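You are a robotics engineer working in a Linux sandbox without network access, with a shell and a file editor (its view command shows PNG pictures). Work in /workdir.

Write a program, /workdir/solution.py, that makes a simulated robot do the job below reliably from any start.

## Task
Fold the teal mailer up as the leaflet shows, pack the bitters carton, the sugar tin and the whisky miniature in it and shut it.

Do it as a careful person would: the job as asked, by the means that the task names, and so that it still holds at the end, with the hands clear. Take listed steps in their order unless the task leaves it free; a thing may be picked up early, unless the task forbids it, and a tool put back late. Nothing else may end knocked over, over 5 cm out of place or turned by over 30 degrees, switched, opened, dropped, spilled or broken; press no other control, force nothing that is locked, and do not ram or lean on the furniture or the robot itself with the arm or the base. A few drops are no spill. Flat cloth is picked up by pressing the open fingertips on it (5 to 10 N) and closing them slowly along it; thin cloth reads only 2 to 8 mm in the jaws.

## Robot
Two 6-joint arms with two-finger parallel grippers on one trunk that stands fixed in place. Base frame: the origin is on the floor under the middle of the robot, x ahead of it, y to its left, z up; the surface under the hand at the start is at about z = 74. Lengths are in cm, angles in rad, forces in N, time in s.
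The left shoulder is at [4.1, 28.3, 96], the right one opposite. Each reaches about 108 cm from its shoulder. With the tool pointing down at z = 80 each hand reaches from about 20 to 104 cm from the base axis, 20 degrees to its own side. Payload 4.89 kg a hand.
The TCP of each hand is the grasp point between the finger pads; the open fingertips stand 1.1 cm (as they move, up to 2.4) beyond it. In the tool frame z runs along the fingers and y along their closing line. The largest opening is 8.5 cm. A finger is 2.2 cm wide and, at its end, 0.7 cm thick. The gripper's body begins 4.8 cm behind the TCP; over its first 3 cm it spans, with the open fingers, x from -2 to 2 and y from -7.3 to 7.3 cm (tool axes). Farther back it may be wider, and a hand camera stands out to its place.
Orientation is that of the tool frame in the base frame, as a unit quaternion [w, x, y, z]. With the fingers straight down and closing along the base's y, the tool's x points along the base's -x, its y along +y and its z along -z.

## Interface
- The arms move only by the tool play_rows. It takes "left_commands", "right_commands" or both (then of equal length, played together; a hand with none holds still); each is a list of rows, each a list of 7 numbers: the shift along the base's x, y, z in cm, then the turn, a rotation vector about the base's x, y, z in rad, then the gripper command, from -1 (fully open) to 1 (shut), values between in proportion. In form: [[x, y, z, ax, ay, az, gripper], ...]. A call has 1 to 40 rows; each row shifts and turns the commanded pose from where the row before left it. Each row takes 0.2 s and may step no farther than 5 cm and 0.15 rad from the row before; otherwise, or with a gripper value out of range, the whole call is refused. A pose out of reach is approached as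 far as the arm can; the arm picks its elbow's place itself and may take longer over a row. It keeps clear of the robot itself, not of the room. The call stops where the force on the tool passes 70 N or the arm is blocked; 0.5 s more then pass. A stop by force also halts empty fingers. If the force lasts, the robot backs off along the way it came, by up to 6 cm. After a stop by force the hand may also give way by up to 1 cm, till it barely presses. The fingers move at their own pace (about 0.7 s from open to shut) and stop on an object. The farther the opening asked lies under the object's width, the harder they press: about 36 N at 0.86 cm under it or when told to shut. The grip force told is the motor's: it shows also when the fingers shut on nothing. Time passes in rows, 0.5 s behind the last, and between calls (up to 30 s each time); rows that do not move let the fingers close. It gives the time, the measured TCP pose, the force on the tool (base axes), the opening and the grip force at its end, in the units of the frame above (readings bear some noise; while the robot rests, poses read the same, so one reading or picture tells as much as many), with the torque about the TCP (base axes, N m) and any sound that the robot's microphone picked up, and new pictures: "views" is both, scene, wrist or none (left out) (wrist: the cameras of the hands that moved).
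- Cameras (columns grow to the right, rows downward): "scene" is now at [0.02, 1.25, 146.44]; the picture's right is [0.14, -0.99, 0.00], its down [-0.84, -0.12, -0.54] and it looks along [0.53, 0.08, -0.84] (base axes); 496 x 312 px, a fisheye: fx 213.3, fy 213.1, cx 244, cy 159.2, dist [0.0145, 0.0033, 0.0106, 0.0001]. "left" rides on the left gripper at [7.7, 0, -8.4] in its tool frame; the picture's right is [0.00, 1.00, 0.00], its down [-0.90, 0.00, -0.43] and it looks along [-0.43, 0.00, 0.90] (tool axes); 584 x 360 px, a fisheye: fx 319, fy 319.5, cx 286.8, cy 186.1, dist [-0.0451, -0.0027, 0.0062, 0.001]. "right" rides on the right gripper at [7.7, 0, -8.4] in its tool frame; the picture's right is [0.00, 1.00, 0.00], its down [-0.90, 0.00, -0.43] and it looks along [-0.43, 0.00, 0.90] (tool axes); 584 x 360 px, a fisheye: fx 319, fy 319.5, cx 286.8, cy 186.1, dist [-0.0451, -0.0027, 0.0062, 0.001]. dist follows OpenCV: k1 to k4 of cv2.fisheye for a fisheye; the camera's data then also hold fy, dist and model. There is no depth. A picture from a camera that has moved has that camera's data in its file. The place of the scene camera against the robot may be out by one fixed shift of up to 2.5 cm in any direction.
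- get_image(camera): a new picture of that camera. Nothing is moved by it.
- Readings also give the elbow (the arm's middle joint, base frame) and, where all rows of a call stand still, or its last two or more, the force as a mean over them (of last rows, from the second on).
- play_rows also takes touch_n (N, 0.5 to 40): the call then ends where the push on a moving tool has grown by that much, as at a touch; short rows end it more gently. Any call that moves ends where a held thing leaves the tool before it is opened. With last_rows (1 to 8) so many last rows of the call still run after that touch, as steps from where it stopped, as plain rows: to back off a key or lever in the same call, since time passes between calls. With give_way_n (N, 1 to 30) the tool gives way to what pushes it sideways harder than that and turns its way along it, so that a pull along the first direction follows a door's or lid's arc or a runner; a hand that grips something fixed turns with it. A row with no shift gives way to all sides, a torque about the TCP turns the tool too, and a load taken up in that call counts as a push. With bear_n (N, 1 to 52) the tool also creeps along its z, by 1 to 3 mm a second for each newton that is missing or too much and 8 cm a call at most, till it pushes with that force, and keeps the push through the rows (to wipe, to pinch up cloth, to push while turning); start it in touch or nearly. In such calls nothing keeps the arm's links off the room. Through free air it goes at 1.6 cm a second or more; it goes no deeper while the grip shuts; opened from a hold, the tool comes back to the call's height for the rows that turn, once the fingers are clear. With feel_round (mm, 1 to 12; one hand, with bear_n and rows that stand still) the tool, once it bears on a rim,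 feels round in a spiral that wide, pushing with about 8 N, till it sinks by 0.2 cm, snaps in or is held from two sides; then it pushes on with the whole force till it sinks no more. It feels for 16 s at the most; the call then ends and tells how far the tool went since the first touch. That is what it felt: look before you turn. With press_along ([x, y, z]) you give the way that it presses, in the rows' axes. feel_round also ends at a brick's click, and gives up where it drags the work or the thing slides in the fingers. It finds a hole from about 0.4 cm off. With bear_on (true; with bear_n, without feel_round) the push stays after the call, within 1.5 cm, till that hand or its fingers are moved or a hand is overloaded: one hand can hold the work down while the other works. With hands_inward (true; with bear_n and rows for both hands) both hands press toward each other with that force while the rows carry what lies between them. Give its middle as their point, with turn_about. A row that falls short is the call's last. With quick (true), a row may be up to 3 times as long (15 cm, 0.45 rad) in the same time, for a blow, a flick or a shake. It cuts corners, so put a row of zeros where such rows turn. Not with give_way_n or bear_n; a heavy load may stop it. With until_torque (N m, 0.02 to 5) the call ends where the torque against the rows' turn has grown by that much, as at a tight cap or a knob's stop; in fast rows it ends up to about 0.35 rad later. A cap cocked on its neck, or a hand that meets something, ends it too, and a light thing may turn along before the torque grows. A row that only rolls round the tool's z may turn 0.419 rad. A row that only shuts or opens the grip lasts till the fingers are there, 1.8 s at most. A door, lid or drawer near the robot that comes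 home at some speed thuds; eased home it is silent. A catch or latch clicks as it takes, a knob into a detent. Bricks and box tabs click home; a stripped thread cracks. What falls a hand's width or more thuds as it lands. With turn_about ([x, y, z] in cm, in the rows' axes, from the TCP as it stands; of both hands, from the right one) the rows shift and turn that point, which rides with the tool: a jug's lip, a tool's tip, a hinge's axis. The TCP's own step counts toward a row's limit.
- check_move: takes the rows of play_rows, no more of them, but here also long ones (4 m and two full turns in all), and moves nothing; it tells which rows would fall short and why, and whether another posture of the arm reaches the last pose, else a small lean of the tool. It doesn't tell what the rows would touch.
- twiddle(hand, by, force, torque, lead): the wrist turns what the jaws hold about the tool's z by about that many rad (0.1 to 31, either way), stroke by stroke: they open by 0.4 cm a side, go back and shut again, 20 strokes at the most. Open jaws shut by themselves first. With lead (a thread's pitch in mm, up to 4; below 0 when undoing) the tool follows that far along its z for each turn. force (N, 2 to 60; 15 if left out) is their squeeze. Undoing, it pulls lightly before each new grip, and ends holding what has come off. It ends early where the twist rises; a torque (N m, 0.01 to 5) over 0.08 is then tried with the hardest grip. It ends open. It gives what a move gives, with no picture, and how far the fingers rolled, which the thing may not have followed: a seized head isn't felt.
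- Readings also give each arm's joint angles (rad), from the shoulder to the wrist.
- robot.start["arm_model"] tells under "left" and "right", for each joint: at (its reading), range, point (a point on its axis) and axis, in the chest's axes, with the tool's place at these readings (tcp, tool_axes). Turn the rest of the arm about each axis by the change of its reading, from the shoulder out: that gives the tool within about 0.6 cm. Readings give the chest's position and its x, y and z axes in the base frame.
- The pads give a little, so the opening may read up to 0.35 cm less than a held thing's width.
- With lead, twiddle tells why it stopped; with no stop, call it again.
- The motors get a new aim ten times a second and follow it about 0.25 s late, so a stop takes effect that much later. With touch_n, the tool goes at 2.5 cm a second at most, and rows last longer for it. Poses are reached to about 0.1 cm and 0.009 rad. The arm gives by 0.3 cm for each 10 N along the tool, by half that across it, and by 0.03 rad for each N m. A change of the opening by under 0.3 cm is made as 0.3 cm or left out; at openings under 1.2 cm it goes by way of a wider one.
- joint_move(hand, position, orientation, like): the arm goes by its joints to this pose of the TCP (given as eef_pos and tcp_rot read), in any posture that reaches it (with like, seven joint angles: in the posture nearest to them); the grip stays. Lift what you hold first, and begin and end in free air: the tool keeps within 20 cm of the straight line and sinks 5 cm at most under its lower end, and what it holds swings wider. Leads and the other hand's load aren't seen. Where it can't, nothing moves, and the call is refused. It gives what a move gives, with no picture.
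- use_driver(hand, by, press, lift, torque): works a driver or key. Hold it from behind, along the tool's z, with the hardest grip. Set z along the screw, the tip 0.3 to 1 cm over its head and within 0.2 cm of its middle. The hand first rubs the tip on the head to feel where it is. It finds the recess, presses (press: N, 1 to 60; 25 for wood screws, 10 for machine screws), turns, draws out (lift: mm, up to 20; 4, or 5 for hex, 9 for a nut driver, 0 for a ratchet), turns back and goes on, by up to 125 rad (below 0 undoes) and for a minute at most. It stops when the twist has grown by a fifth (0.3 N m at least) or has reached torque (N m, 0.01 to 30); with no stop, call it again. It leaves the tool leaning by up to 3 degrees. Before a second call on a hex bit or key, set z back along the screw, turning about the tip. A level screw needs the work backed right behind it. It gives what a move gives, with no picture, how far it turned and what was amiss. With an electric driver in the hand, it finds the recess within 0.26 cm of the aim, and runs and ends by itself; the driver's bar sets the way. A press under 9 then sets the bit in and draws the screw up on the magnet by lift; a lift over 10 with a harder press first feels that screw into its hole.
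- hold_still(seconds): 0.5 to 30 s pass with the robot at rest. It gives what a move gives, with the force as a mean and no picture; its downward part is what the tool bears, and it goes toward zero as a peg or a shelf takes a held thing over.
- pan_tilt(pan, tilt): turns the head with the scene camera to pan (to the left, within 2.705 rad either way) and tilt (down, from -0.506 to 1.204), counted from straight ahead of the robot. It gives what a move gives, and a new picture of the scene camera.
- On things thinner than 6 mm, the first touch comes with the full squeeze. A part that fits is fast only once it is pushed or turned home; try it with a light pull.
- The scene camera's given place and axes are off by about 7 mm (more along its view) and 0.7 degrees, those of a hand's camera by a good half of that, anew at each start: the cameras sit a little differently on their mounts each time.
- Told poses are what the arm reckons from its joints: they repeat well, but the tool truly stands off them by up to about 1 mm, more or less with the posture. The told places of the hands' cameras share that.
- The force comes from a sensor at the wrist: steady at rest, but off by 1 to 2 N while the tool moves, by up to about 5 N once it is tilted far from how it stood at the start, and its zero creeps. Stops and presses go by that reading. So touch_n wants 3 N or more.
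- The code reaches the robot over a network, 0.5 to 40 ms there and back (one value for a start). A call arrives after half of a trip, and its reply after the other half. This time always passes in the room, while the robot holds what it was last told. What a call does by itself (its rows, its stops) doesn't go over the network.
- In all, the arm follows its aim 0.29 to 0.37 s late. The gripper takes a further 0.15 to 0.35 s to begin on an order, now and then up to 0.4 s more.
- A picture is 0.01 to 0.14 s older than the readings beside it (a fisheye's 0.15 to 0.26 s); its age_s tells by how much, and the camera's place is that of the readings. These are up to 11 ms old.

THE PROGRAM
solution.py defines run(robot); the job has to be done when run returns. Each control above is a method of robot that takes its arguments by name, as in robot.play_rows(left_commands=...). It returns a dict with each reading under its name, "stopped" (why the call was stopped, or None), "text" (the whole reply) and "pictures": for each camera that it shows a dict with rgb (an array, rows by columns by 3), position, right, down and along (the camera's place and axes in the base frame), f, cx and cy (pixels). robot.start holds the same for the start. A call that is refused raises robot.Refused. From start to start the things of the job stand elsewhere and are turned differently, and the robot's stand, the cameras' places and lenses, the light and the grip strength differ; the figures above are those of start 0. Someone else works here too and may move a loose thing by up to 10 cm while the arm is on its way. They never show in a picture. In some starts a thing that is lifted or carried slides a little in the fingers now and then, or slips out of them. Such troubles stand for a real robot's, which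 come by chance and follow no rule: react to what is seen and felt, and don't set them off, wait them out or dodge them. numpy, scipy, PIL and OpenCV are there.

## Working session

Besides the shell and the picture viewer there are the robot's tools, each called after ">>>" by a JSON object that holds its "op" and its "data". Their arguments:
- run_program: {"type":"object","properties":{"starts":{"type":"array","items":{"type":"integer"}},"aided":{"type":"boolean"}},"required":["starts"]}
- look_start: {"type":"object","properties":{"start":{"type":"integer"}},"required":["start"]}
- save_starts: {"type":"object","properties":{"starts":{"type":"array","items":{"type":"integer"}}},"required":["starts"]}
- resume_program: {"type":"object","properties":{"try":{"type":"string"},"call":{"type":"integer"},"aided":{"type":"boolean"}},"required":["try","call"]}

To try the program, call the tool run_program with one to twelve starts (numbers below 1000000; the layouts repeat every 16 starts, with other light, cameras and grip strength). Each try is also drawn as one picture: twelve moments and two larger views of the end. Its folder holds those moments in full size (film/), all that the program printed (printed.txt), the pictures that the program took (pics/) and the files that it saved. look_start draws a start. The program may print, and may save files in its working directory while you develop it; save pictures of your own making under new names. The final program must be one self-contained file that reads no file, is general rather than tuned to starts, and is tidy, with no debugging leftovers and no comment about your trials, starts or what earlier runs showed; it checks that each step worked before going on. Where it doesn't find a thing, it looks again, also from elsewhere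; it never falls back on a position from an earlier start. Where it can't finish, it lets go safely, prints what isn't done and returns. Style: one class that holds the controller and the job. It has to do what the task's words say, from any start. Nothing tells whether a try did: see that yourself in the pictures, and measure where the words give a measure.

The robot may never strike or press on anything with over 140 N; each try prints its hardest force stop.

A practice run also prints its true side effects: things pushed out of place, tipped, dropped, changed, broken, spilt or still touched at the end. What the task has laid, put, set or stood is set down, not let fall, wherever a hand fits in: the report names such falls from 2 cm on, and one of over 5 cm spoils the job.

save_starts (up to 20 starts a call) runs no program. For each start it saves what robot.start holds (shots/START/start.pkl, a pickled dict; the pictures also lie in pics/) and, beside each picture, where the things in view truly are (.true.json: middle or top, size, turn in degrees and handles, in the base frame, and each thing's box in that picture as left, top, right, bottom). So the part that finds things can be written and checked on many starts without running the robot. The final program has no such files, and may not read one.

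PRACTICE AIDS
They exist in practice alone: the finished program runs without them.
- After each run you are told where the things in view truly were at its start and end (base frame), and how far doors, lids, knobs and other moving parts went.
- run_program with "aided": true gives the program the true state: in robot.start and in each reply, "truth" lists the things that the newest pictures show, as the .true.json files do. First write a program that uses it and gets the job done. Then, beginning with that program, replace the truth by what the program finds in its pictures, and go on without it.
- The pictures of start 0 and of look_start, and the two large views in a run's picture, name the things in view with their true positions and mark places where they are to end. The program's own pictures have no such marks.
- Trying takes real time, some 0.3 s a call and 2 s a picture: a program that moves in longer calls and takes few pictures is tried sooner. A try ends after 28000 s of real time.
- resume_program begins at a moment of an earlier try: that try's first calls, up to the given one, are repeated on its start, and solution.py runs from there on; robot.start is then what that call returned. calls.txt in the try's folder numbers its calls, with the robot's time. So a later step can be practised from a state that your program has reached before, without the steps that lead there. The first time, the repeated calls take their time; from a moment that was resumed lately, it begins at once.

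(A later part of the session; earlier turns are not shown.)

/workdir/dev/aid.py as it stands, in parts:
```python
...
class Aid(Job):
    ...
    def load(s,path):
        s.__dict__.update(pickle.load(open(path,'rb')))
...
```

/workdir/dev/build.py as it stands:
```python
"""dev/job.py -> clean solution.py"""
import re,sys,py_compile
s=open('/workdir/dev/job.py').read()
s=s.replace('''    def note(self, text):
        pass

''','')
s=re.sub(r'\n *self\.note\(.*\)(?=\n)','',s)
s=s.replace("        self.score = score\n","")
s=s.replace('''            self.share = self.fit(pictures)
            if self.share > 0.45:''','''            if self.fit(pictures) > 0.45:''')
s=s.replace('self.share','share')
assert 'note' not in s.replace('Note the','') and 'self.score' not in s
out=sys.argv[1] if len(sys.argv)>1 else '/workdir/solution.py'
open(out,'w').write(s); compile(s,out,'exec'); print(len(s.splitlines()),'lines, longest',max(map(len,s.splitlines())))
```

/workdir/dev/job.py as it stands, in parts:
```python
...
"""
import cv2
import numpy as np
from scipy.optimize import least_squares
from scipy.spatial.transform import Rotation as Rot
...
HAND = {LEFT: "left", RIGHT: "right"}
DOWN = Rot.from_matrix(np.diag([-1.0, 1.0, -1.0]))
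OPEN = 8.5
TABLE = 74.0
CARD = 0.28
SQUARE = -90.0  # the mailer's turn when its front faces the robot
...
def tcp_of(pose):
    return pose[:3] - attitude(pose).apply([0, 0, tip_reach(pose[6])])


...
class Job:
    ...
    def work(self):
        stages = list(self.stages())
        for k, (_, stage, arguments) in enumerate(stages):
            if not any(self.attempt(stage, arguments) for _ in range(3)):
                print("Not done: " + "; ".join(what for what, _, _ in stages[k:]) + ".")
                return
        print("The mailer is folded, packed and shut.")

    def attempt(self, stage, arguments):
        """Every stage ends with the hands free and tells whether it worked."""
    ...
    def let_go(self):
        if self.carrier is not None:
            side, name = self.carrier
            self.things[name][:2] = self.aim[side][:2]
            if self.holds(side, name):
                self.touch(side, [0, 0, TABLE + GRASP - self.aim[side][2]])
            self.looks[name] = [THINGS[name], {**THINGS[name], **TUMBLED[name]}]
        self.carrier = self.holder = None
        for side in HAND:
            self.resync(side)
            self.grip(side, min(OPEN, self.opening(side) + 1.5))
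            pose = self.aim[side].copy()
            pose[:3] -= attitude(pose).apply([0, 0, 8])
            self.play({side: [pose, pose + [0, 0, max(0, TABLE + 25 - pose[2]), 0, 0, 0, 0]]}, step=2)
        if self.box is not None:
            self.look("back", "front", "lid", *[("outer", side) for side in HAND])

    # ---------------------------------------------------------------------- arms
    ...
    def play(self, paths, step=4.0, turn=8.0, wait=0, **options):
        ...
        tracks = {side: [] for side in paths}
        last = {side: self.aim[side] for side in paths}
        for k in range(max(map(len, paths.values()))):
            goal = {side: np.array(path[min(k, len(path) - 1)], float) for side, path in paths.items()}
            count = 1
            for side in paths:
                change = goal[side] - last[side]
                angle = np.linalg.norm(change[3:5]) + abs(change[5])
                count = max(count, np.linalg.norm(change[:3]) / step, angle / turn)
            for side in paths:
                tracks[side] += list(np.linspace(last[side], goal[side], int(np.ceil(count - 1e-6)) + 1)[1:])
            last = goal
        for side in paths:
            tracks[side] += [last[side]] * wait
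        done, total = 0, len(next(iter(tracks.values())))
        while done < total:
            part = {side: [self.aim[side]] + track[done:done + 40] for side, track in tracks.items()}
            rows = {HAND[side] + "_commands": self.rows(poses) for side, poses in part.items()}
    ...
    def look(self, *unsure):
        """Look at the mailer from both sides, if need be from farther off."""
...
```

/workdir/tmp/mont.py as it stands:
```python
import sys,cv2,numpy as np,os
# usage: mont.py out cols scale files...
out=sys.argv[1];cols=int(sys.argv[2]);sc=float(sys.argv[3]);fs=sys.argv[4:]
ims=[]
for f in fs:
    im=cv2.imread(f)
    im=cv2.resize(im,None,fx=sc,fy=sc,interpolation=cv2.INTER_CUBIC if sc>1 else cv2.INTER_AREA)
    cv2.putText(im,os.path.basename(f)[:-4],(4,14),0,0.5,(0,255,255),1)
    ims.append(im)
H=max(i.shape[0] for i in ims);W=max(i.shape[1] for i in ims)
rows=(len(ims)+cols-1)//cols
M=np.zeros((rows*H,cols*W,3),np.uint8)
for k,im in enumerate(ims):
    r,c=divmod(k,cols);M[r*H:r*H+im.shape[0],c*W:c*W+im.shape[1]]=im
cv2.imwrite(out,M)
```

```bash
cd /workdir && cat > solution.py <<'E'
import sys; sys.path.insert(0,'/workdir/dev')
from aid import *
def run(robot):
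    print(robot.start['text'][:1500])
    for c in ('scene','left','right'): r=robot.get_image(camera=c)
    for t in r.get('truth') or []:
        if t['name']=='teal mailer': print(t['centre'],t['yaw'],t['tilt'])
E
```

```text
(no output)
```

>>> {"op": "resume_program", "data": {"try": "055_start36", "call": 64, "aided": true}}

```text
start 36: the program ran to its end; ended at 94 s after 3 calls; force stops 1, the hardest at 70 N; side effects: wj gift is still touched; wj gift front is still touched; wj gift lid is still touched; picture: runs/056_start36/film.png
truly, at the start (base frame, cm): teal mailer middle [68.3, -12.7, 74.1], turned 120.0 degrees; bitters carton middle [74.3, -41.1, 74.9], turned 12.0 degrees; teal mailer inside top [68.0, -12.9, 74.3], turned 120.0 degrees; sugar tin middle [61.6, -54.1, 74.9], turned -148.0 degrees; whisky miniature middle [79.8, 23.2, 75.0], turned -35.0 degrees; teal mailer left lid wing middle [58.4, -30.8, 74.1], turned to 0.0 degrees (shut 90.0, open 0.0); teal mailer tuck flap middle [45.9, -25.8, 74.1], turned to -0.0 degrees (shut 90.0, open 0.0); teal mailer right inner wall middle [58.3, 4.3, 74.1], turned to 0.0 degrees (shut 90.0, open 0.0); teal mailer lid middle [53.1, -21.6, 74.1], turned to -0.0 degrees (shut 90.0, open 0.0); teal mailer right wall top middle [60.1, 1.3, 74.1], turned to 0.0 degrees (shut 90.0, open 0.0); teal mailer left back ear middle [66.6, -27.0, 74.1], turned to 0.0 degrees (shut 90.0, open 0.0); teal mailer right outer wall middle [61.9, -1.8, 74.1], turned to -0.0 degrees (shut 90.0, open 0.0); teal mailer right front ear middle [70.1, 1.7, 74.1], turned to -0.0 degrees (shut 90.0, open 0.0); teal mailer back wall middle [60.6, -17.2, 74.1], turned to -0.0 degrees (shut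 90.0, open 0.0); teal mailer right back ear middle [54.9, -7.2, 74.1], turned to 0.0 degrees (shut 90.0, open 0.0); teal mailer right lid wing middle [47.7, -12.5, 74.1], turned to -0.0 degrees (shut 90.0, open 0.0)
truly, at the end (base frame, cm): teal mailer middle [70.6, -1.2, 74.1], turned 178.0 degrees; bitters carton middle [74.0, -46.2, 74.9], turned 0.0 degrees; teal mailer inside top [70.6, -1.6, 74.3], turned 178.0 degrees; whisky miniature middle [81.1, 32.1, 75.0], turned 0.0 degrees; teal mailer lid middle [70.0, -18.8, 74.1], turned to -0.0 degrees (shut 90.0, open 0.0); teal mailer front wall middle [70.9, 7.7, 74.1], turned to 0.0 degrees (shut 90.0, open 0.0); teal mailer tuck flap middle [69.7, -27.2, 74.2], turned to 0.9 degrees (shut 90.0, open 0.0); teal mailer right lid wing middle [59.4, -18.5, 74.2], turned to 1.3 degrees (shut 90.0, open 0.0); teal mailer back wall middle [70.3, -10.1, 74.1], turned to -0.0 degrees (shut 90.0, open 0.0); teal mailer left front ear middle [82.4, 7.2, 74.2], turned to 0.8 degrees (shut 90.0, open 0.0); teal mailer left lid wing middle [80.6, -19.2, 74.2], turned to 1.3 degrees (shut 90.0, open 0.0); teal mailer left outer wall middle [83.2, -1.6, 74.2], turned to 0.2 degrees (shut 90.0, open 0.0); teal mailer right front ear middle [59.4, 8.0, 74.2], turned to 0.4 degrees (shut 90.0, open 0.0); teal mailer right back ear middle [58.8, -9.5, 74.2], turned to 0.6 degrees (shut 90.0, open 0.0); teal mailer right outer wall middle [58.0, -0.7, 74.2], turned to 0.0 degrees (shut 90.0, open 0.0); teal mailer left back ear middle [81.8, -10.3, 74.2], turned to 0.6 degrees (shut 90.0, open 0.0)
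truly, parts that move: teal mailer left lid wing turns from 90 (shut) to 0 (open) degrees: 0 at the start, 0 to 1.3 on the way, 1.3 at the end; teal mailer tuck flap turns from 90 (shut) to 0 (open) degrees: -0 at the start, -0 to 0.9 on the way, 0.9 at the end; teal mailer right inner wall turns from 90 (shut) to 0 (open) degrees: 0 at the start, 0 to 0.4 on the way, -0 at the end; teal mailer lid turns from 90 (shut) to 0 (open) degrees: -0 at the start, -0 to -0 on the way, -0 at the end; teal mailer right wall top turns from 90 (shut) to 0 (open) degrees: 0 at the start, -0.4 to 0 on the way, -0 at the end; teal mailer left back ear turns from 90 (shut) to 0 (open) degrees: 0 at the start, 0 to 0.6 on the way, 0.6 at the end; teal mailer right outer wall turns from 90 (shut) to 0 (open) degrees: -0 at the start, -0 to 0.4 on the way, 0 at the end; teal mailer right front ear turns from 90 (shut) to 0 (open) degrees: -0 at the start, -0 to 0.4 on the way, 0.4 at the end
time_s: 93.5
left_eef_pos: [71.48, 3.63, 75.14]
left_tcp_rot: [0.005, 0.049, 0.999, -0.002]
left_contact_force: [-1.5, 1.1, 3.0]
left_torque: [-0.11, -0.03, 0.0]
left_grip_width: 8.72
left_finger_force: 0.5
left_joint angles: [0.353, 0.892, 0.0, 1.321, 2.224, 1.569, 0.255]
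left_elbow: [36.8, 29.89, 122.69]
right_eef_pos: [68.73, -19.58, 75.18]
right_tcp_rot: [-0.003, 0.049, 0.999, 0.002]
right_contact_force: [0.9, 0.4, 3.8]
right_torque: [-0.08, 0.02, 0.03]
right_grip_width: 8.64
right_finger_force: 0.3
right_joint angles: [0.14, 0.728, 0.0, 1.651, 2.375, 1.567, 0.237]
right_elbow: [33.91, -37.4, 127.69]
left joints allow a turn about the tool's z of: [3.316, -2.793]
right joints allow a turn about the tool's z of: [2.793, -3.142]
chest position: [-0.03, -0.0, 96.01]
chest axes: [[1.0, 0.0001, 0.0003], [-0.0001, 1.0, -0.0001], [-0.0003, 0.0001, 1.0]]
head pan, tilt: [-0.187, 0.831]
stops so far: 1, the hardest at 70 N
stopped in row 6 (right hand): the force on the tool passed its limit at 70 N (the readings are from after the stop); the commanded pose is now the measured one
[70.6, -1.2, 74.1] 178.0 0
```

```bash
cd /workdir && cp dev/solution_055.py solution.py && ls runs/056_start36/pics && python tmp/mont.py tmp/m.png 2 1.1 $(ls runs/056_start36/pics/*_scene.png | tail -1) $(ls runs/056_start36/pics/*_right.png | tail -1) $(ls runs/056_start36/pics/*_left.png | tail -1)
```

```text
081_scene.json
081_scene.png
082_left.json
082_left.png
083_right.json
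083_right.png
```

View /workdir/tmp/m.png

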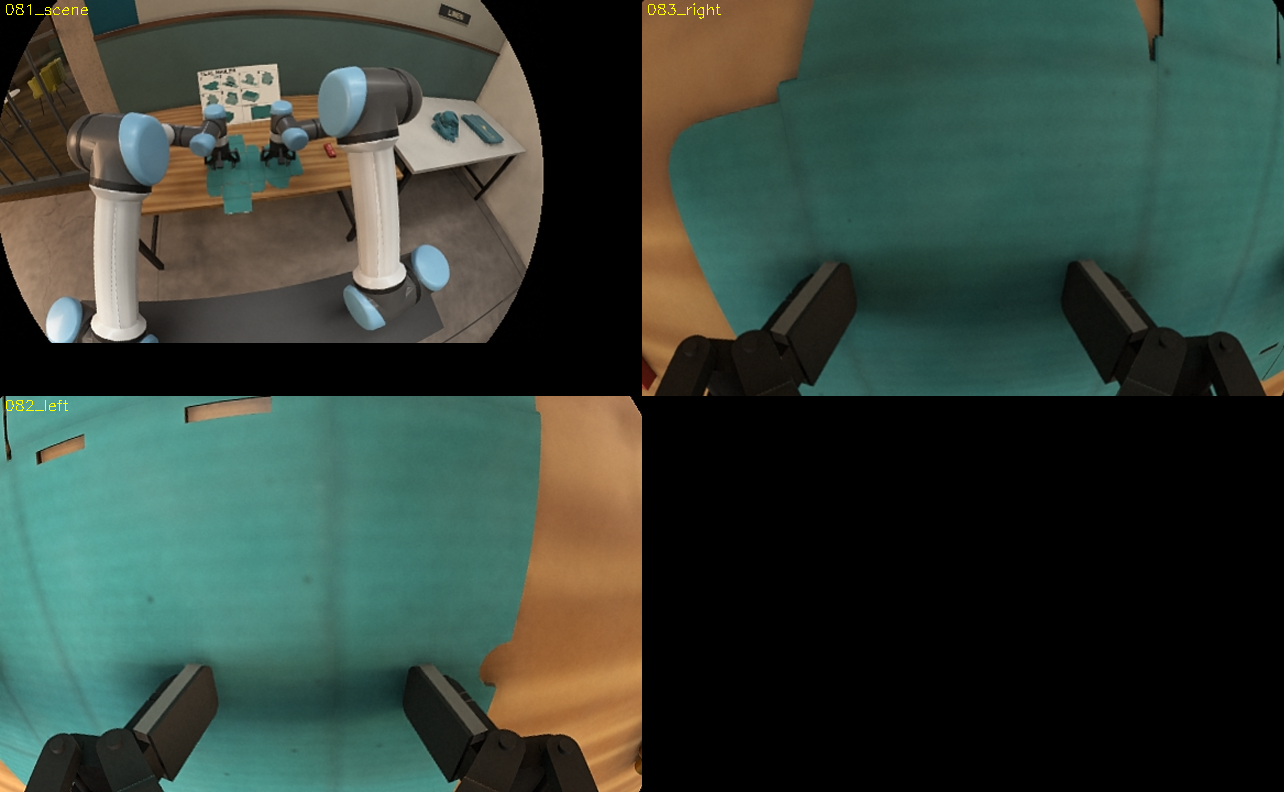

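```bash
cd /workdir && cat > tmp/ends.py <<'E'
import sys,glob,json,cv2,numpy as np
run=sys.argv[1]; tiles=[]
for d in sorted(glob.glob(f'/workdir/runs/{run}_start*'),key=lambda d:int(d.split('start')[1])):
    inside=None
    for f in sorted(glob.glob(d+'/pics/*.json')):
        if 'scene' in f or 'true' in f: continue
        j=json.load(open(f)); p=j.get('position') or j.get('pos')
        if abs(p[1])<14 and 97<p[2]<98 and abs(j['right'][1])>.95: inside=f
    a=cv2.imread(inside[:-4]+'png')[20:250,130:450]
    b=cv2.imread(sorted(glob.glob(d+'/pics/*_right.png'))[-1]); b=cv2.resize(b,None,fx=230/360,fy=230/360,interpolation=cv2.INTER_AREA)[:,50:330]
    t=np.hstack([a,b]); cv2.putText(t,d.split('_')[-1],(4,16),0,.6,(0,255,255),2); tiles.append(t)
while len(tiles)%3: tiles.append(tiles[0]*0)
cv2.imwrite('/workdir/tmp/m.png',np.vstack([np.hstack(tiles[i:i+3]) for i in range(0,len(tiles),3)]))
E
cat runs/055_start36/pics/018_right.json | head -c 500; python tmp/ends.py 055
```

```text
{"position": [67.94, -42.11, 93.38], "right": [-0.255, 0.967, 0.0028], "down": [0.8341, 0.2184, 0.5065], "along": [0.4892, 0.1314, -0.8622], "f": 319.0, "cx": 286.8, "cy": 186.1, "fy": 319.5, "dist": [-0.0451, -0.0027, 0.0062, 0.001], "model": "fisheye", "age_s": 0.17}Traceback (most recent call last):
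  File "/workdir/tmp/ends.py", line 9, in <module>
    a=cv2.imread(inside[:-4]+'png')[20:250,130:450]
                 ~~~~~~^^^^^
TypeError: 'NoneType' object is not subscriptable
```

View /workdir/tmp/m.png

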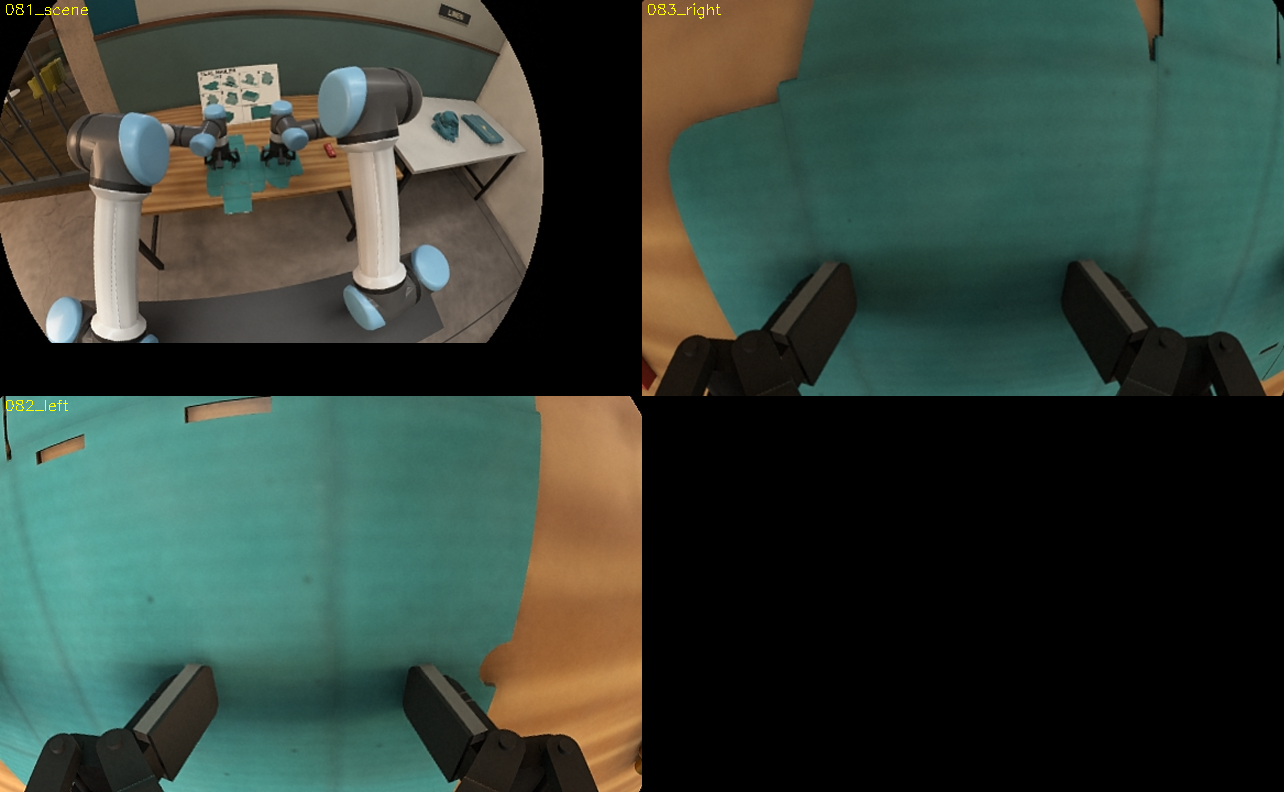

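```bash
cd /workdir && python - <<'E'
import glob,json
for f in sorted(glob.glob('runs/055_start36/pics/*.json'))[-32:]:
    if 'scene' in f: continue
    j=json.load(open(f)); print(f.split('/')[-1],j['position'],j['right'])
E
for d in runs/055_start*; do echo -n "$(ls $d/pics/*.png | wc -l)/$(grep -c get_image $d/calls.txt) "; done
```

```text
279_left.json [56.74, 24.43, 102.31] [1.0, 0.005, -0.0034]
280_right.json [56.89, -24.68, 102.16] [-1.0, 0.0014, -0.0031]
283_right.json [67.98, -46.06, 93.41] [0.0006, 1.0, -0.0043]
285_right.json [65.58, -46.22, 86.64] [0.0008, 1.0, -0.0041]
291_left.json [47.96, 28.45, 101.22] [-0.0018, 0.9643, -0.2647]
292_right.json [49.71, -24.1, 87.02] [0.0008, 1.0, -0.0052]
299_right.json [53.02, -0.22, 96.38] [-0.0078, 1.0, 0.0023]
305_right.json [53.06, -0.26, 96.32] [-0.008, 0.9999, -0.0064]
309_right.json [55.76, -53.99, 93.0] [0.0025, 1.0, 0.0023]
311_right.json [53.23, -54.0, 86.15] [0.0024, 1.0, 0.0023]
317_left.json [48.05, 28.45, 101.22] [-0.0022, 0.9642, -0.265]
318_right.json [49.76, -24.1, 86.86] [0.0022, 1.0, 0.0023]
325_right.json [53.14, -0.21, 96.41] [-0.014, 0.9999, 0.006]
331_right.json [53.22, -0.17, 96.36] [-0.0134, 0.9999, -0.0003]
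334_left.json [75.75, 32.0, 93.32] [0.0023, 1.0, -0.0029]
336_left.json [73.13, 32.09, 86.49] [0.002, 1.0, -0.003]
343_left.json [49.81, 23.99, 87.15] [0.0021, 1.0, -0.0033]
344_right.json [48.38, -28.52, 100.95] [0.0037, 0.9643, 0.2649]
351_left.json [53.13, -0.27, 96.56] [-0.0263, 0.9996, -0.004]
366_left.json [56.95, 24.39, 102.35] [1.0, 0.0036, -0.0032]
367_right.json [57.17, -24.67, 102.11] [-1.0, -0.0003, 0.0032]
381_left.json [56.82, 24.58, 102.3] [1.0, 0.0034, -0.006]
382_right.json [57.06, -24.58, 102.11] [-1.0, 0.0014, 0.0037]
406_left.json [56.82, 24.69, 102.29] [1.0, -0.002, -0.0051]
407_right.json [56.85, -24.42, 102.15] [-1.0, -0.0005, -0.0009]
81/78 76/73 75/72 73/70 78/75 74/71 79/76 76/73 93/90 82/79 80/77 88/85 
```

```bash
cd /workdir && sed -i 's/97<p\[2\]<98/95.8<p[2]<97/' tmp/ends.py && python tmp/ends.py 055 && echo ok
```

```text
ok
```

View /workdir/tmp/m.png

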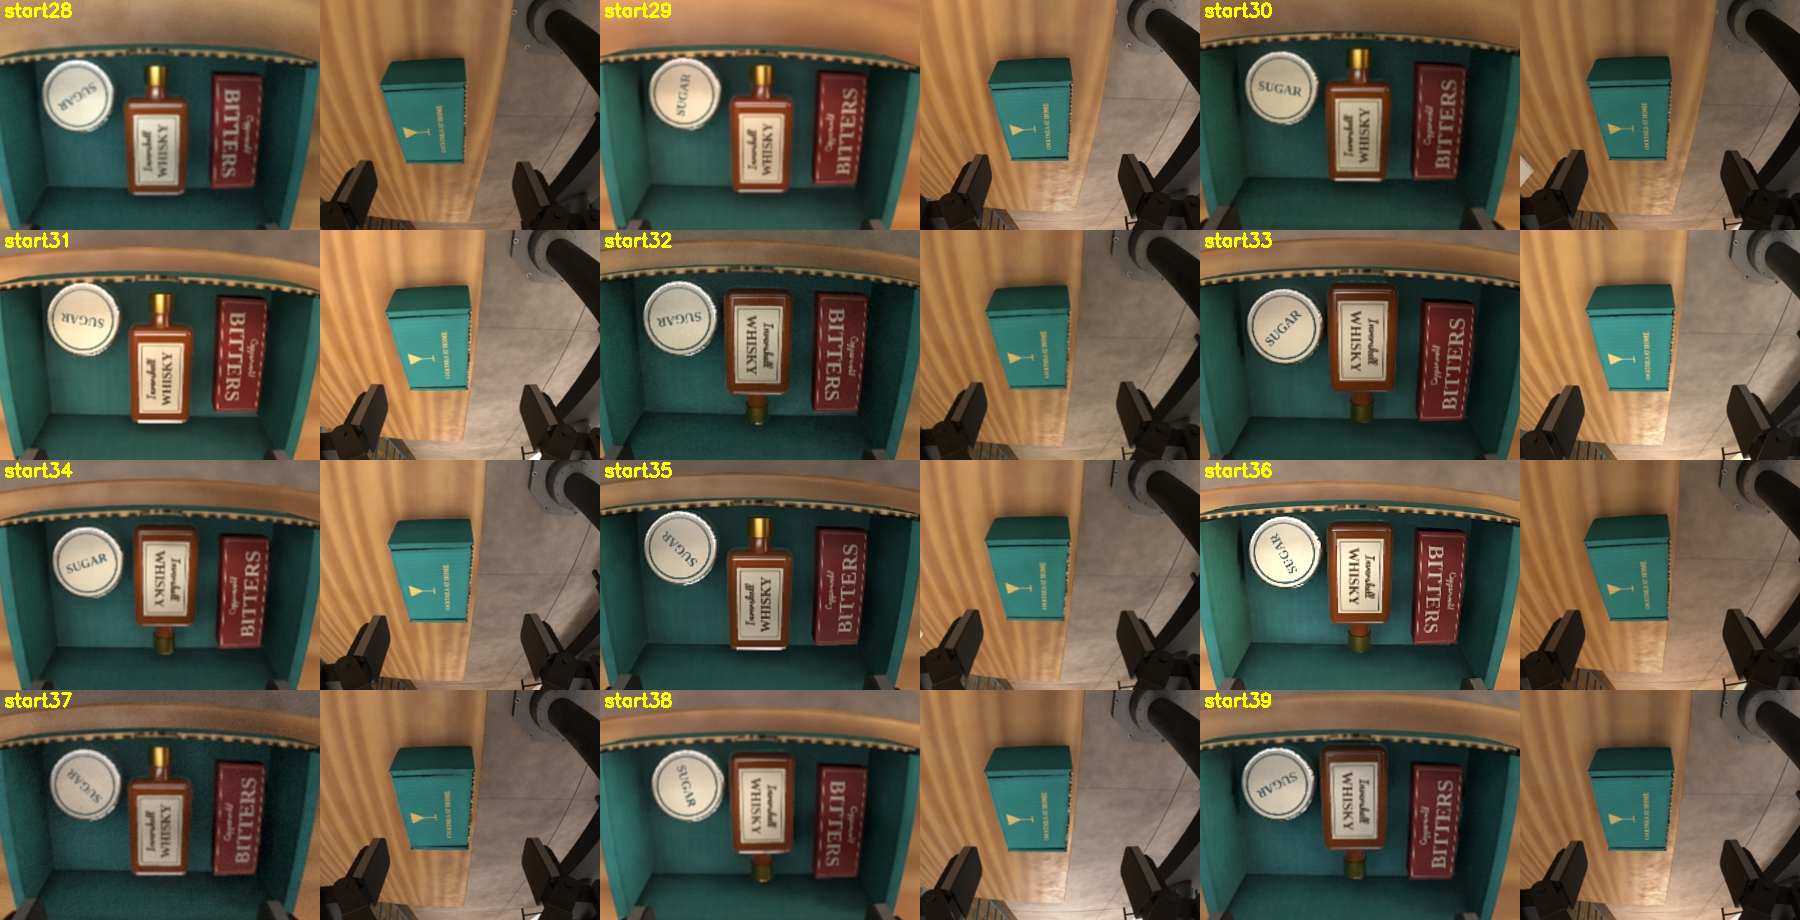

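```bash
cd /workdir && python - <<'E'
import glob,json
for s in (32,37,39):
    out=[]
    for f in sorted(glob.glob(f'runs/055_start{s}/pics/*.json')):
        if 'scene' in f: continue
        j=json.load(open(f)); p=j['position']; n=f.split('/')[-1][:5]
        kind=None
        if 85.5<p[2]<87.6: kind='held' if abs(abs(p[1])-24)<1.3 and p[0]<58 else 'low'
        elif 95.8<p[2]<97 and abs(p[1])<14 and abs(j['right'][1])>.95: kind='in'
        elif 101.8<p[2]<102.8 and 'left' in f: kind='look'
        if kind: out.append(f"{kind}" + (f"[{n} {p[0]:.0f},{p[1]:.0f}]" if kind in('low','held') else ''))
    print(s,' '.join(out))
E
cat runs/052_start9/printed.txt | cut -c1-200
```

```text
32 low[021_r 48,-27] look look look look look look look look look low[214_r 62,-32] held[221_r 45,-24] in in low[240_r 48,-37] look low[257_r 49,-37] held[264_r 45,-24] in in low[283_l 68,41] held[289_l 46,24] in look look look
37 low[021_r 77,-15] look look look look look look look look look look low[222_r 65,-34] look low[242_r 60,-32] held[249_r 45,-24] in in low[268_r 80,-33] held[275_r 45,-24] in in low[294_l 72,30] held[300_l 46,24] in look look look
39 low[021_l 69,24] low[029_l 77,24] look look look look look look look look look low[219_r 89,-16] look low[239_r 56,-23] held[246_r 51,-24] in in low[265_r 66,-41] held[272_r 51,-24] in in low[291_l 74,32] look low[310_l 71,30] held[316_l 51,24] in look look look
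[13] lies [12.72 -0.47 0.9 ] yaw -3.0 tilt 0
Letting go: dropped
[21] == pack('bitters carton',) False t=429 real 40
[53] lies [ 3.41 -0.21 1.2 ] yaw 0.0 tilt 0
Letting go: dropped
[61] == pack('bitters carton',) False t=487 real 106
[84] lies [12.25 -0.92 0.9 ] yaw -178.0 tilt 0
Letting go: dropped
[92] == pack('sugar tin',) False t=534 real 48
[160] lies [0.13 0.22 1.3 ] yaw -158.0 tilt 0
Letting go: dropped
[168] == pack('whisky miniature',) False t=648 real 74
[226] END whi@[0.1 0.2 1.3] bit@[ 5.9 -0.1 1.2] sug@[-4.9 -1.9 1.2]
```

```bash
cd /workdir && python - <<'E'
p='dev/job.py'; s=open(p).read()
def rep(a,b):
    global s
    assert s.count(a)==1,(a,s.count(a)); s=s.replace(a,b)
rep('"""\nimport cv2\n','"""\nfrom contextlib import suppress\n\nimport cv2\n')
rep('''            if not any(self.attempt(stage, arguments) for _ in range(3)):
''','''            attempts = 6 if stage in (self.make_room, self.pack) else 3  # loose things may slip more than once
            if not any(self.attempt(stage, arguments) for _ in range(attempts)):
''')
rep('''            self.look("back", "front", "lid", *[("outer", side) for side in HAND])
''','''            with suppress(RuntimeError, self.robot.Refused):
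                self.look("back", "front", "lid", *[("outer", side) for side in HAND])
''')
rep('''                count = max(count, np.linalg.norm(change[:3]) / step, angle / turn)
''','''                travel = np.linalg.norm(tcp_of(goal[side]) - tcp_of(last[side]))
                count = max(count, np.linalg.norm(change[:3]) / step, angle / turn, travel / LONGEST_ROW)
''')
rep('''OPEN = 8.5
''','''OPEN = 8.5
LONGEST_ROW = 4.7
''')
open(p,'w').write(s)
E
cp dev/job.py dev/job_v6.py && python dev/build.py && cp solution.py dev/solution_057.py && diff dev/solution_055.py solution.py; grep -n "#" solution.py | grep -v -- "-----" | cut -c1-170; grep -n "open(\|import \|print(" solution.py
```

```text
1156 lines, longest 149
6a7,8
> from contextlib import suppress
> 
15a18
> LONGEST_ROW = 4.7
369c372,373
<             if not any(self.attempt(stage, arguments) for _ in range(3)):
---
>             attempts = 6 if stage in (self.make_room, self.pack) else 3  # loose things may slip more than once
>             if not any(self.attempt(stage, arguments) for _ in range(attempts)):
398c402,403
<             self.look("back", "front", "lid", *[("outer", side) for side in HAND])
---
>             with suppress(RuntimeError, self.robot.Refused):
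>                 self.look("back", "front", "lid", *[("outer", side) for side in HAND])
444c449,450
<                 count = max(count, np.linalg.norm(change[:3]) / step, angle / turn)
---
>                 travel = np.linalg.norm(tcp_of(goal[side]) - tcp_of(last[side]))
>                 count = max(count, np.linalg.norm(change[:3]) / step, angle / turn, travel / LONGEST_ROW)
21:SQUARE = -90.0  # the mailer's turn when its front faces the robot
22:GRASP = 0.55  # height of the fingertips over the underside of a held thing
23:LIFT = 2.6  # how high things are carried over the table
24:STOOP = 5.0  # lean of a hand that holds a thing, which keeps its wrist off the upright lid
40:# The flat blank: panel -> its parent, a point of its hinge, the way out from there, its outline.
61:# period: the turn after which a thing looks the same; parts: its colours, from the top one down; match: what they score
62:# in a clear picture; ahead: where it is gripped along its length; drop, rest: where it is set down and pushed to in the mailer.
73:# What is different about a thing that has tumbled over in a fall.
80:# Where two hands press to slide the blank (across it, along it), and by what share of its way they slip on it there.
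348:        self.looks = {name: [thing] for name, thing in THINGS.items()}  # how each may look, the look seen last first
349:        self.taken = set()  # the things that have been lifted toward the mailer's inside
350:        self.mirror = 1  # -1 if the things lie in the mailer the other way round
351:        self.carrier = None  # the hand that holds a loose thing, and that thing
352:        self.holder = None  # the hand that holds the mailer
372:            attempts = 6 if stage in (self.make_room, self.pack) else 3  # loose things may slip more than once
7:from contextlib import suppress
9:import cv2
10:import numpy as np
11:from scipy.optimize import least_squares
12:from scipy.spatial.transform import Rotation as Rot
374:                print("Not done: " + "; ".join(what for what, _, _ in stages[k:]) + ".")
376:        print("The mailer is folded, packed and shut.")
383:            print(f"Letting go: {trouble}")
```

>>> {"op": "run_program", "data": {"starts": [40,41,42,43,44,45,46,47,48,49,50,52]}}

```text
start 40: the program ran to its end; ended at 631 s after 322 calls; force stops 0; side effects: none; picture: runs/057_start40/film.png
truly, at the start (base frame, cm): teal mailer middle [66.1, 3.9, 74.1], turned -154.0 degrees; bitters carton middle [70.5, -39.7, 74.9], turned 91.0 degrees; teal mailer inside top [66.2, 3.5, 74.3], turned -154.0 degrees; sugar tin middle [65.2, -26.5, 74.9], turned 100.0 degrees; whisky miniature middle [55.8, 30.3, 75.0], turned -166.0 degrees; teal mailer right front ear middle [51.9, 6.8, 74.1], turned to -0.0 degrees (shut 90.0, open 0.0); teal mailer front wall middle [62.2, 11.9, 74.1], turned to 0.0 degrees (shut 90.0, open 0.0); teal mailer right lid wing middle [64.2, -16.6, 74.1], turned to 0.0 degrees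 (shut 90.0, open 0.0); teal mailer right outer wall middle [54.7, -1.6, 74.1], turned to -0.0 degrees (shut 90.0, open 0.0); teal mailer right back ear middle [59.5, -9.0, 74.1], turned to 0.0 degrees (shut 90.0, open 0.0); teal mailer right wall top middle [51.5, -3.1, 74.1], turned to 0.0 degrees (shut 90.0, open 0.0); teal mailer left front ear middle [72.6, 16.8, 74.1], turned to -0.0 degrees (shut 90.0, open 0.0); teal mailer right inner wall middle [48.3, -4.7, 74.1], turned to 0.0 degrees (shut 90.0, open 0.0); teal mailer lid middle [73.7, -12.0, 74.1], turned to -0.0 degrees (shut 90.0, open 0.0); teal mailer tuck flap middle [77.4, -19.5, 74.1], turned to -0.0 degrees (shut 90.0, open 0.0); teal mailer left outer wall middle [77.4, 9.4, 74.1], turned to -0.0 degrees (shut 90.0, open 0.0)
truly, at the end (base frame, cm): teal mailer left wall top middle [54.8, 9.0, 80.6], turned to 92.7 degrees (shut 90.0, open 0.0); teal mailer right wall top middle [54.9, -9.1, 80.6], turned to 92.3 degrees (shut 90.0, open 0.0); teal mailer left lid wing middle [54.9, 8.2, 78.1], turned to 89.1 degrees (shut 90.0, open 0.0); teal mailer right lid wing middle [55.0, -8.3, 78.1], turned to 89.1 degrees (shut 90.0, open 0.0); teal mailer left outer wall middle [54.8, 9.3, 77.4], turned to 89.6 degrees (shut 90.0, open 0.0); teal mailer right outer wall middle [54.9, -9.4, 77.4], turned to 89.6 degrees (shut 90.0, open 0.0); teal mailer left inner wall middle [54.8, 8.6, 77.4], turned to 86.7 degrees (shut 90.0, open 0.0); teal mailer right inner wall middle [54.9, -8.7, 77.4], turned to 87.1 degrees (shut 90.0, open 0.0); teal mailer lid middle [54.9, 0.0, 80.5], turned to 90.5 degrees (shut 90.0, open 0.0); teal mailer front wall middle [49.2, -0.1, 77.4], turned to 89.4 degrees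 (shut 90.0, open 0.0); teal mailer back wall middle [60.5, 0.0, 77.4], turned to 91.0 degrees (shut 90.0, open 0.0)
truly, parts that move: teal mailer right front ear turns from 90 (shut) to 0 (open) degrees: -0 at the start, -19 to 150.9 on the way, 89.5 at the end; teal mailer front wall turns from 90 (shut) to 0 (open) degrees: 0 at the start, -3.5 to 143.3 on the way, 89.4 at the end; teal mailer right lid wing turns from 90 (shut) to 0 (open) degrees: 0 at the start, 0 to 150.3 on the way, 89.1 at the end; teal mailer right outer wall turns from 90 (shut) to 0 (open) degrees: -0 at the start, -0 to 90.4 on the way, 89.6 at the end; teal mailer right back ear turns from 90 (shut) to 0 (open) degrees: 0 at the start, -33.9 to 147 on the way, 89.5 at the end; teal mailer right wall top turns from 90 (shut) to 0 (open) degrees: 0 at the start, -0.8 to 96.3 on the way, 92.3 at the end; teal mailer left front ear turns from 90 (shut) to 0 (open) degrees: -0 at the start, -19 to 151 on the way, 89.5 at the end; teal mailer right inner wall turns from 90 (shut) to 0 (open) degrees: 0 at the start, 0 to 109.6 on the way, 87.1 at the end
The mailer is folded, packed and shut.

start 41: the program ran to its end; ended at 609 s after 310 calls; force stops 0; side effects: none; picture: runs/057_start41/film.png
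truly, at the start (base frame, cm): teal mailer middle [63.2, -0.3, 74.1], turned -110.0 degrees; bitters carton middle [71.6, -30.6, 74.9], turned 12.0 degrees; teal mailer inside top [63.5, -0.5, 74.3], turned -110.0 degrees; sugar tin middle [50.7, -33.4, 74.9], turned 163.0 degrees; whisky miniature middle [52.6, 25.8, 75.0], turned -103.0 degrees; teal mailer left front ear middle [58.9, 13.5, 74.1], turned to -0.0 degrees (shut 90.0, open 0.0); teal mailer front wall middle [54.8, 2.7, 74.1], turned to 0.0 degrees (shut 90.0, open 0.0); teal mailer left outer wall middle [67.5, 11.5, 74.1], turned to -0.0 degrees (shut 90.0, open 0.0); teal mailer left wall top middle [68.8, 14.8, 74.1], turned to 0.0 degrees (shut 90.0, open 0.0); teal mailer left inner wall middle [70.0, 18.1, 74.1], turned to 0.0 degrees (shut 90.0, open 0.0); teal mailer right front ear middle [50.9, -8.1, 74.1], turned to -0.0 degrees (shut 90.0, open 0.0); teal mailer left back ear middle [75.4, 7.4, 74.1], turned to 0.0 degrees (shut 90.0, open 0.0); teal mailer back wall middle [71.5, -3.4, 74.1], turned to -0.0 degrees (shut 90.0, open 0.0); teal mailer right outer wall middle [58.8, -12.1, 74.1], turned to -0.0 degrees (shut 90.0, open 0.0); teal mailer right lid wing middle [76.0, -16.4, 74.1], turned to 0.0 degrees (shut 90.0, open 0.0); teal mailer right inner wall middle [56.3, -18.8, 74.1], turned to 0.0 degrees (shut 90.0, open 0.0)
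truly, at the end (base frame, cm): teal mailer right wall top middle [56.1, -9.1, 80.6], turned to 92.3 degrees (shut 90.0, open 0.0); teal mailer left wall top middle [55.7, 9.0, 80.6], turned to 92.5 degrees (shut 90.0, open 0.0); teal mailer right lid wing middle [56.1, -8.3, 78.1], turned to 89.1 degrees (shut 90.0, open 0.0); teal mailer left lid wing middle [55.8, 8.2, 78.1], turned to 89.1 degrees (shut 90.0, open 0.0); teal mailer right outer wall middle [56.1, -9.4, 77.4], turned to 89.6 degrees (shut 90.0, open 0.0); teal mailer left outer wall middle [55.7, 9.3, 77.4], turned to 89.6 degrees (shut 90.0, open 0.0); teal mailer right inner wall middle [56.1, -8.7, 77.4], turned to 87.1 degrees (shut 90.0, open 0.0); teal mailer left inner wall middle [55.7, 8.6, 77.4], turned to 86.9 degrees (shut 90.0, open 0.0); teal mailer lid middle [55.9, -0.1, 80.5], turned to 90.7 degrees (shut 90.0, open 0.0); teal mailer front wall middle [50.2, -0.2, 77.4], turned to 89.2 degrees (shut 90.0, open 0.0); teal mailer back wall middle [61.5, 0.1, 77.4], turned to 91.2 degrees (shut 90.0, open 0.0)
truly, parts that move: teal mailer left front ear turns from 90 (shut) to 0 (open) degrees: -0 at the start, -22.2 to 152 on the way, 89.5 at the end; teal mailer front wall turns from 90 (shut) to 0 (open) degrees: 0 at the start, -3.4 to 144.5 on the way, 89.2 at the end; teal mailer left outer wall turns from 90 (shut) to 0 (open) degrees: -0 at the start, -0 to 90.4 on the way, 89.6 at the end; teal mailer left wall top turns from 90 (shut) to 0 (open) degrees: 0 at the start, -0.5 to 98.9 on the way, 92.5 at the end; teal mailer left inner wall turns from 90 (shut) to 0 (open) degrees: 0 at the start, 0 to 109.6 on the way, 86.9 at the end; teal mailer right front ear turns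 from 90 (shut) to 0 (open) degrees: -0 at the start, -22.2 to 152.4 on the way, 89.5 at the end; teal mailer left back ear turns from 90 (shut) to 0 (open) degrees: 0 at the start, -32.5 to 147.6 on the way, 89.5 at the end; teal mailer back wall turns from 90 (shut) to 0 (open) degrees: -0 at the start, -0.5 to 149.5 on the way, 91.2 at the end
The mailer is folded, packed and shut.

start 42: the program ran to its end; ended at 582 s after 290 calls; force stops 0; side effects: none; picture: runs/057_start42/film.png
truly, at the start (base frame, cm): teal mailer middle [70.5, -12.2, 74.1], turned -118.0 degrees; bitters carton middle [74.0, -38.1, 74.9], turned 15.0 degrees; teal mailer inside top [70.9, -12.4, 74.3], turned -118.0 degrees; sugar tin middle [61.0, -46.5, 74.9], turned 78.0 degrees; whisky miniature middle [87.4, 27.5, 75.0], turned 80.0 degrees; teal mailer left front ear middle [68.2, 2.1, 74.1], turned to -0.0 degrees (shut 90.0, open 0.0); teal mailer right inner wall middle [61.3, -29.6, 74.1], turned to 0.0 degrees (shut 90.0, open 0.0); teal mailer front wall middle [62.7, -8.0, 74.1], turned to 0.0 degrees (shut 90.0, open 0.0); teal mailer right wall top middle [62.9, -26.5, 74.1], turned to 0.0 degrees (shut 90.0, open 0.0); teal mailer right outer wall middle [64.6, -23.3, 74.1], turned to -0.0 degrees (shut 90.0, open 0.0); teal mailer right back ear middle [72.9, -26.4, 74.1], turned to 0.0 degrees (shut 90.0, open 0.0); teal mailer left outer wall middle [76.4, -1.0, 74.1], turned to -0.0 degrees (shut 90.0, open 0.0); teal mailer left wall top middle [78.1, 2.1, 74.1], turned to 0.0 degrees (shut 90.0, open 0.0); teal mailer right front ear middle [57.4, -18.2, 74.1], turned to -0.0 degrees (shut 90.0, open 0.0); teal mailer left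 inner wall middle [79.7, 5.2, 74.1], turned to 0.0 degrees (shut 90.0, open 0.0); teal mailer right lid wing middle [81.1, -29.8, 74.1], turned to 0.0 degrees (shut 90.0, open 0.0)
truly, at the end (base frame, cm): teal mailer right wall top middle [61.2, -9.0, 80.7], turned to 90.4 degrees (shut 90.0, open 0.0); teal mailer left wall top middle [61.4, 9.1, 80.6], turned to 93.0 degrees (shut 90.0, open 0.0); teal mailer right lid wing middle [61.3, -8.2, 78.1], turned to 89.1 degrees (shut 90.0, open 0.0); teal mailer left lid wing middle [61.5, 8.3, 78.1], turned to 89.1 degrees (shut 90.0, open 0.0); teal mailer right outer wall middle [61.2, -9.3, 77.4], turned to 89.6 degrees (shut 90.0, open 0.0); teal mailer left outer wall middle [61.4, 9.4, 77.4], turned to 89.6 degrees (shut 90.0, open 0.0); teal mailer right inner wall middle [61.2, -8.6, 77.4], turned to 89.0 degrees (shut 90.0, open 0.0); teal mailer left inner wall middle [61.4, 8.7, 77.4], turned to 86.4 degrees (shut 90.0, open 0.0); teal mailer lid middle [61.3, 0.1, 80.5], turned to 90.8 degrees (shut 90.0, open 0.0); teal mailer front wall middle [55.6, 0.1, 77.4], turned to 89.3 degrees (shut 90.0, open 0.0); teal mailer back wall middle [66.9, 0.0, 77.4], turned to 91.0 degrees (shut 90.0, open 0.0)
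truly, parts that move: teal mailer left front ear turns from 90 (shut) to 0 (open) degrees: -0 at the start, -19.6 to 152.8 on the way, 89.5 at the end; teal mailer right inner wall turns from 90 (shut) to 0 (open) degrees: 0 at the start, 0 to 109.4 on the way, 89 at the end; teal mailer front wall turns from 90 (shut) to 0 (open) degrees: 0 at the start, -4 to 143.5 on the way, 89.3 at the end; teal mailer right wall top turns from 90 (shut) to 0 (open) degrees: 0 at the start, -0.8 to 93.1 on the way, 90.4 at the end; teal mailer right outer wall turns from 90 (shut) to 0 (open) degrees: -0 at the start, -0 to 90.4 on the way, 89.6 at the end; teal mailer right back ear turns from 90 (shut) to 0 (open) degrees: 0 at the start, -32.9 to 147.2 on the way, 89.5 at the end; teal mailer left outer wall turns from 90 (shut) to 0 (open) degrees: -0 at the start, -0 to 90.4 on the way, 89.6 at the end; teal mailer left wall top turns from 90 (shut) to 0 (open) degrees: 0 at the start, -0.3 to 98.6 on the way, 93 at the end
The mailer is folded, packed and shut.

start 43: the program ran to its end; ended at 628 s after 312 calls; force stops 0; side effects: none; picture: runs/057_start43/film.png
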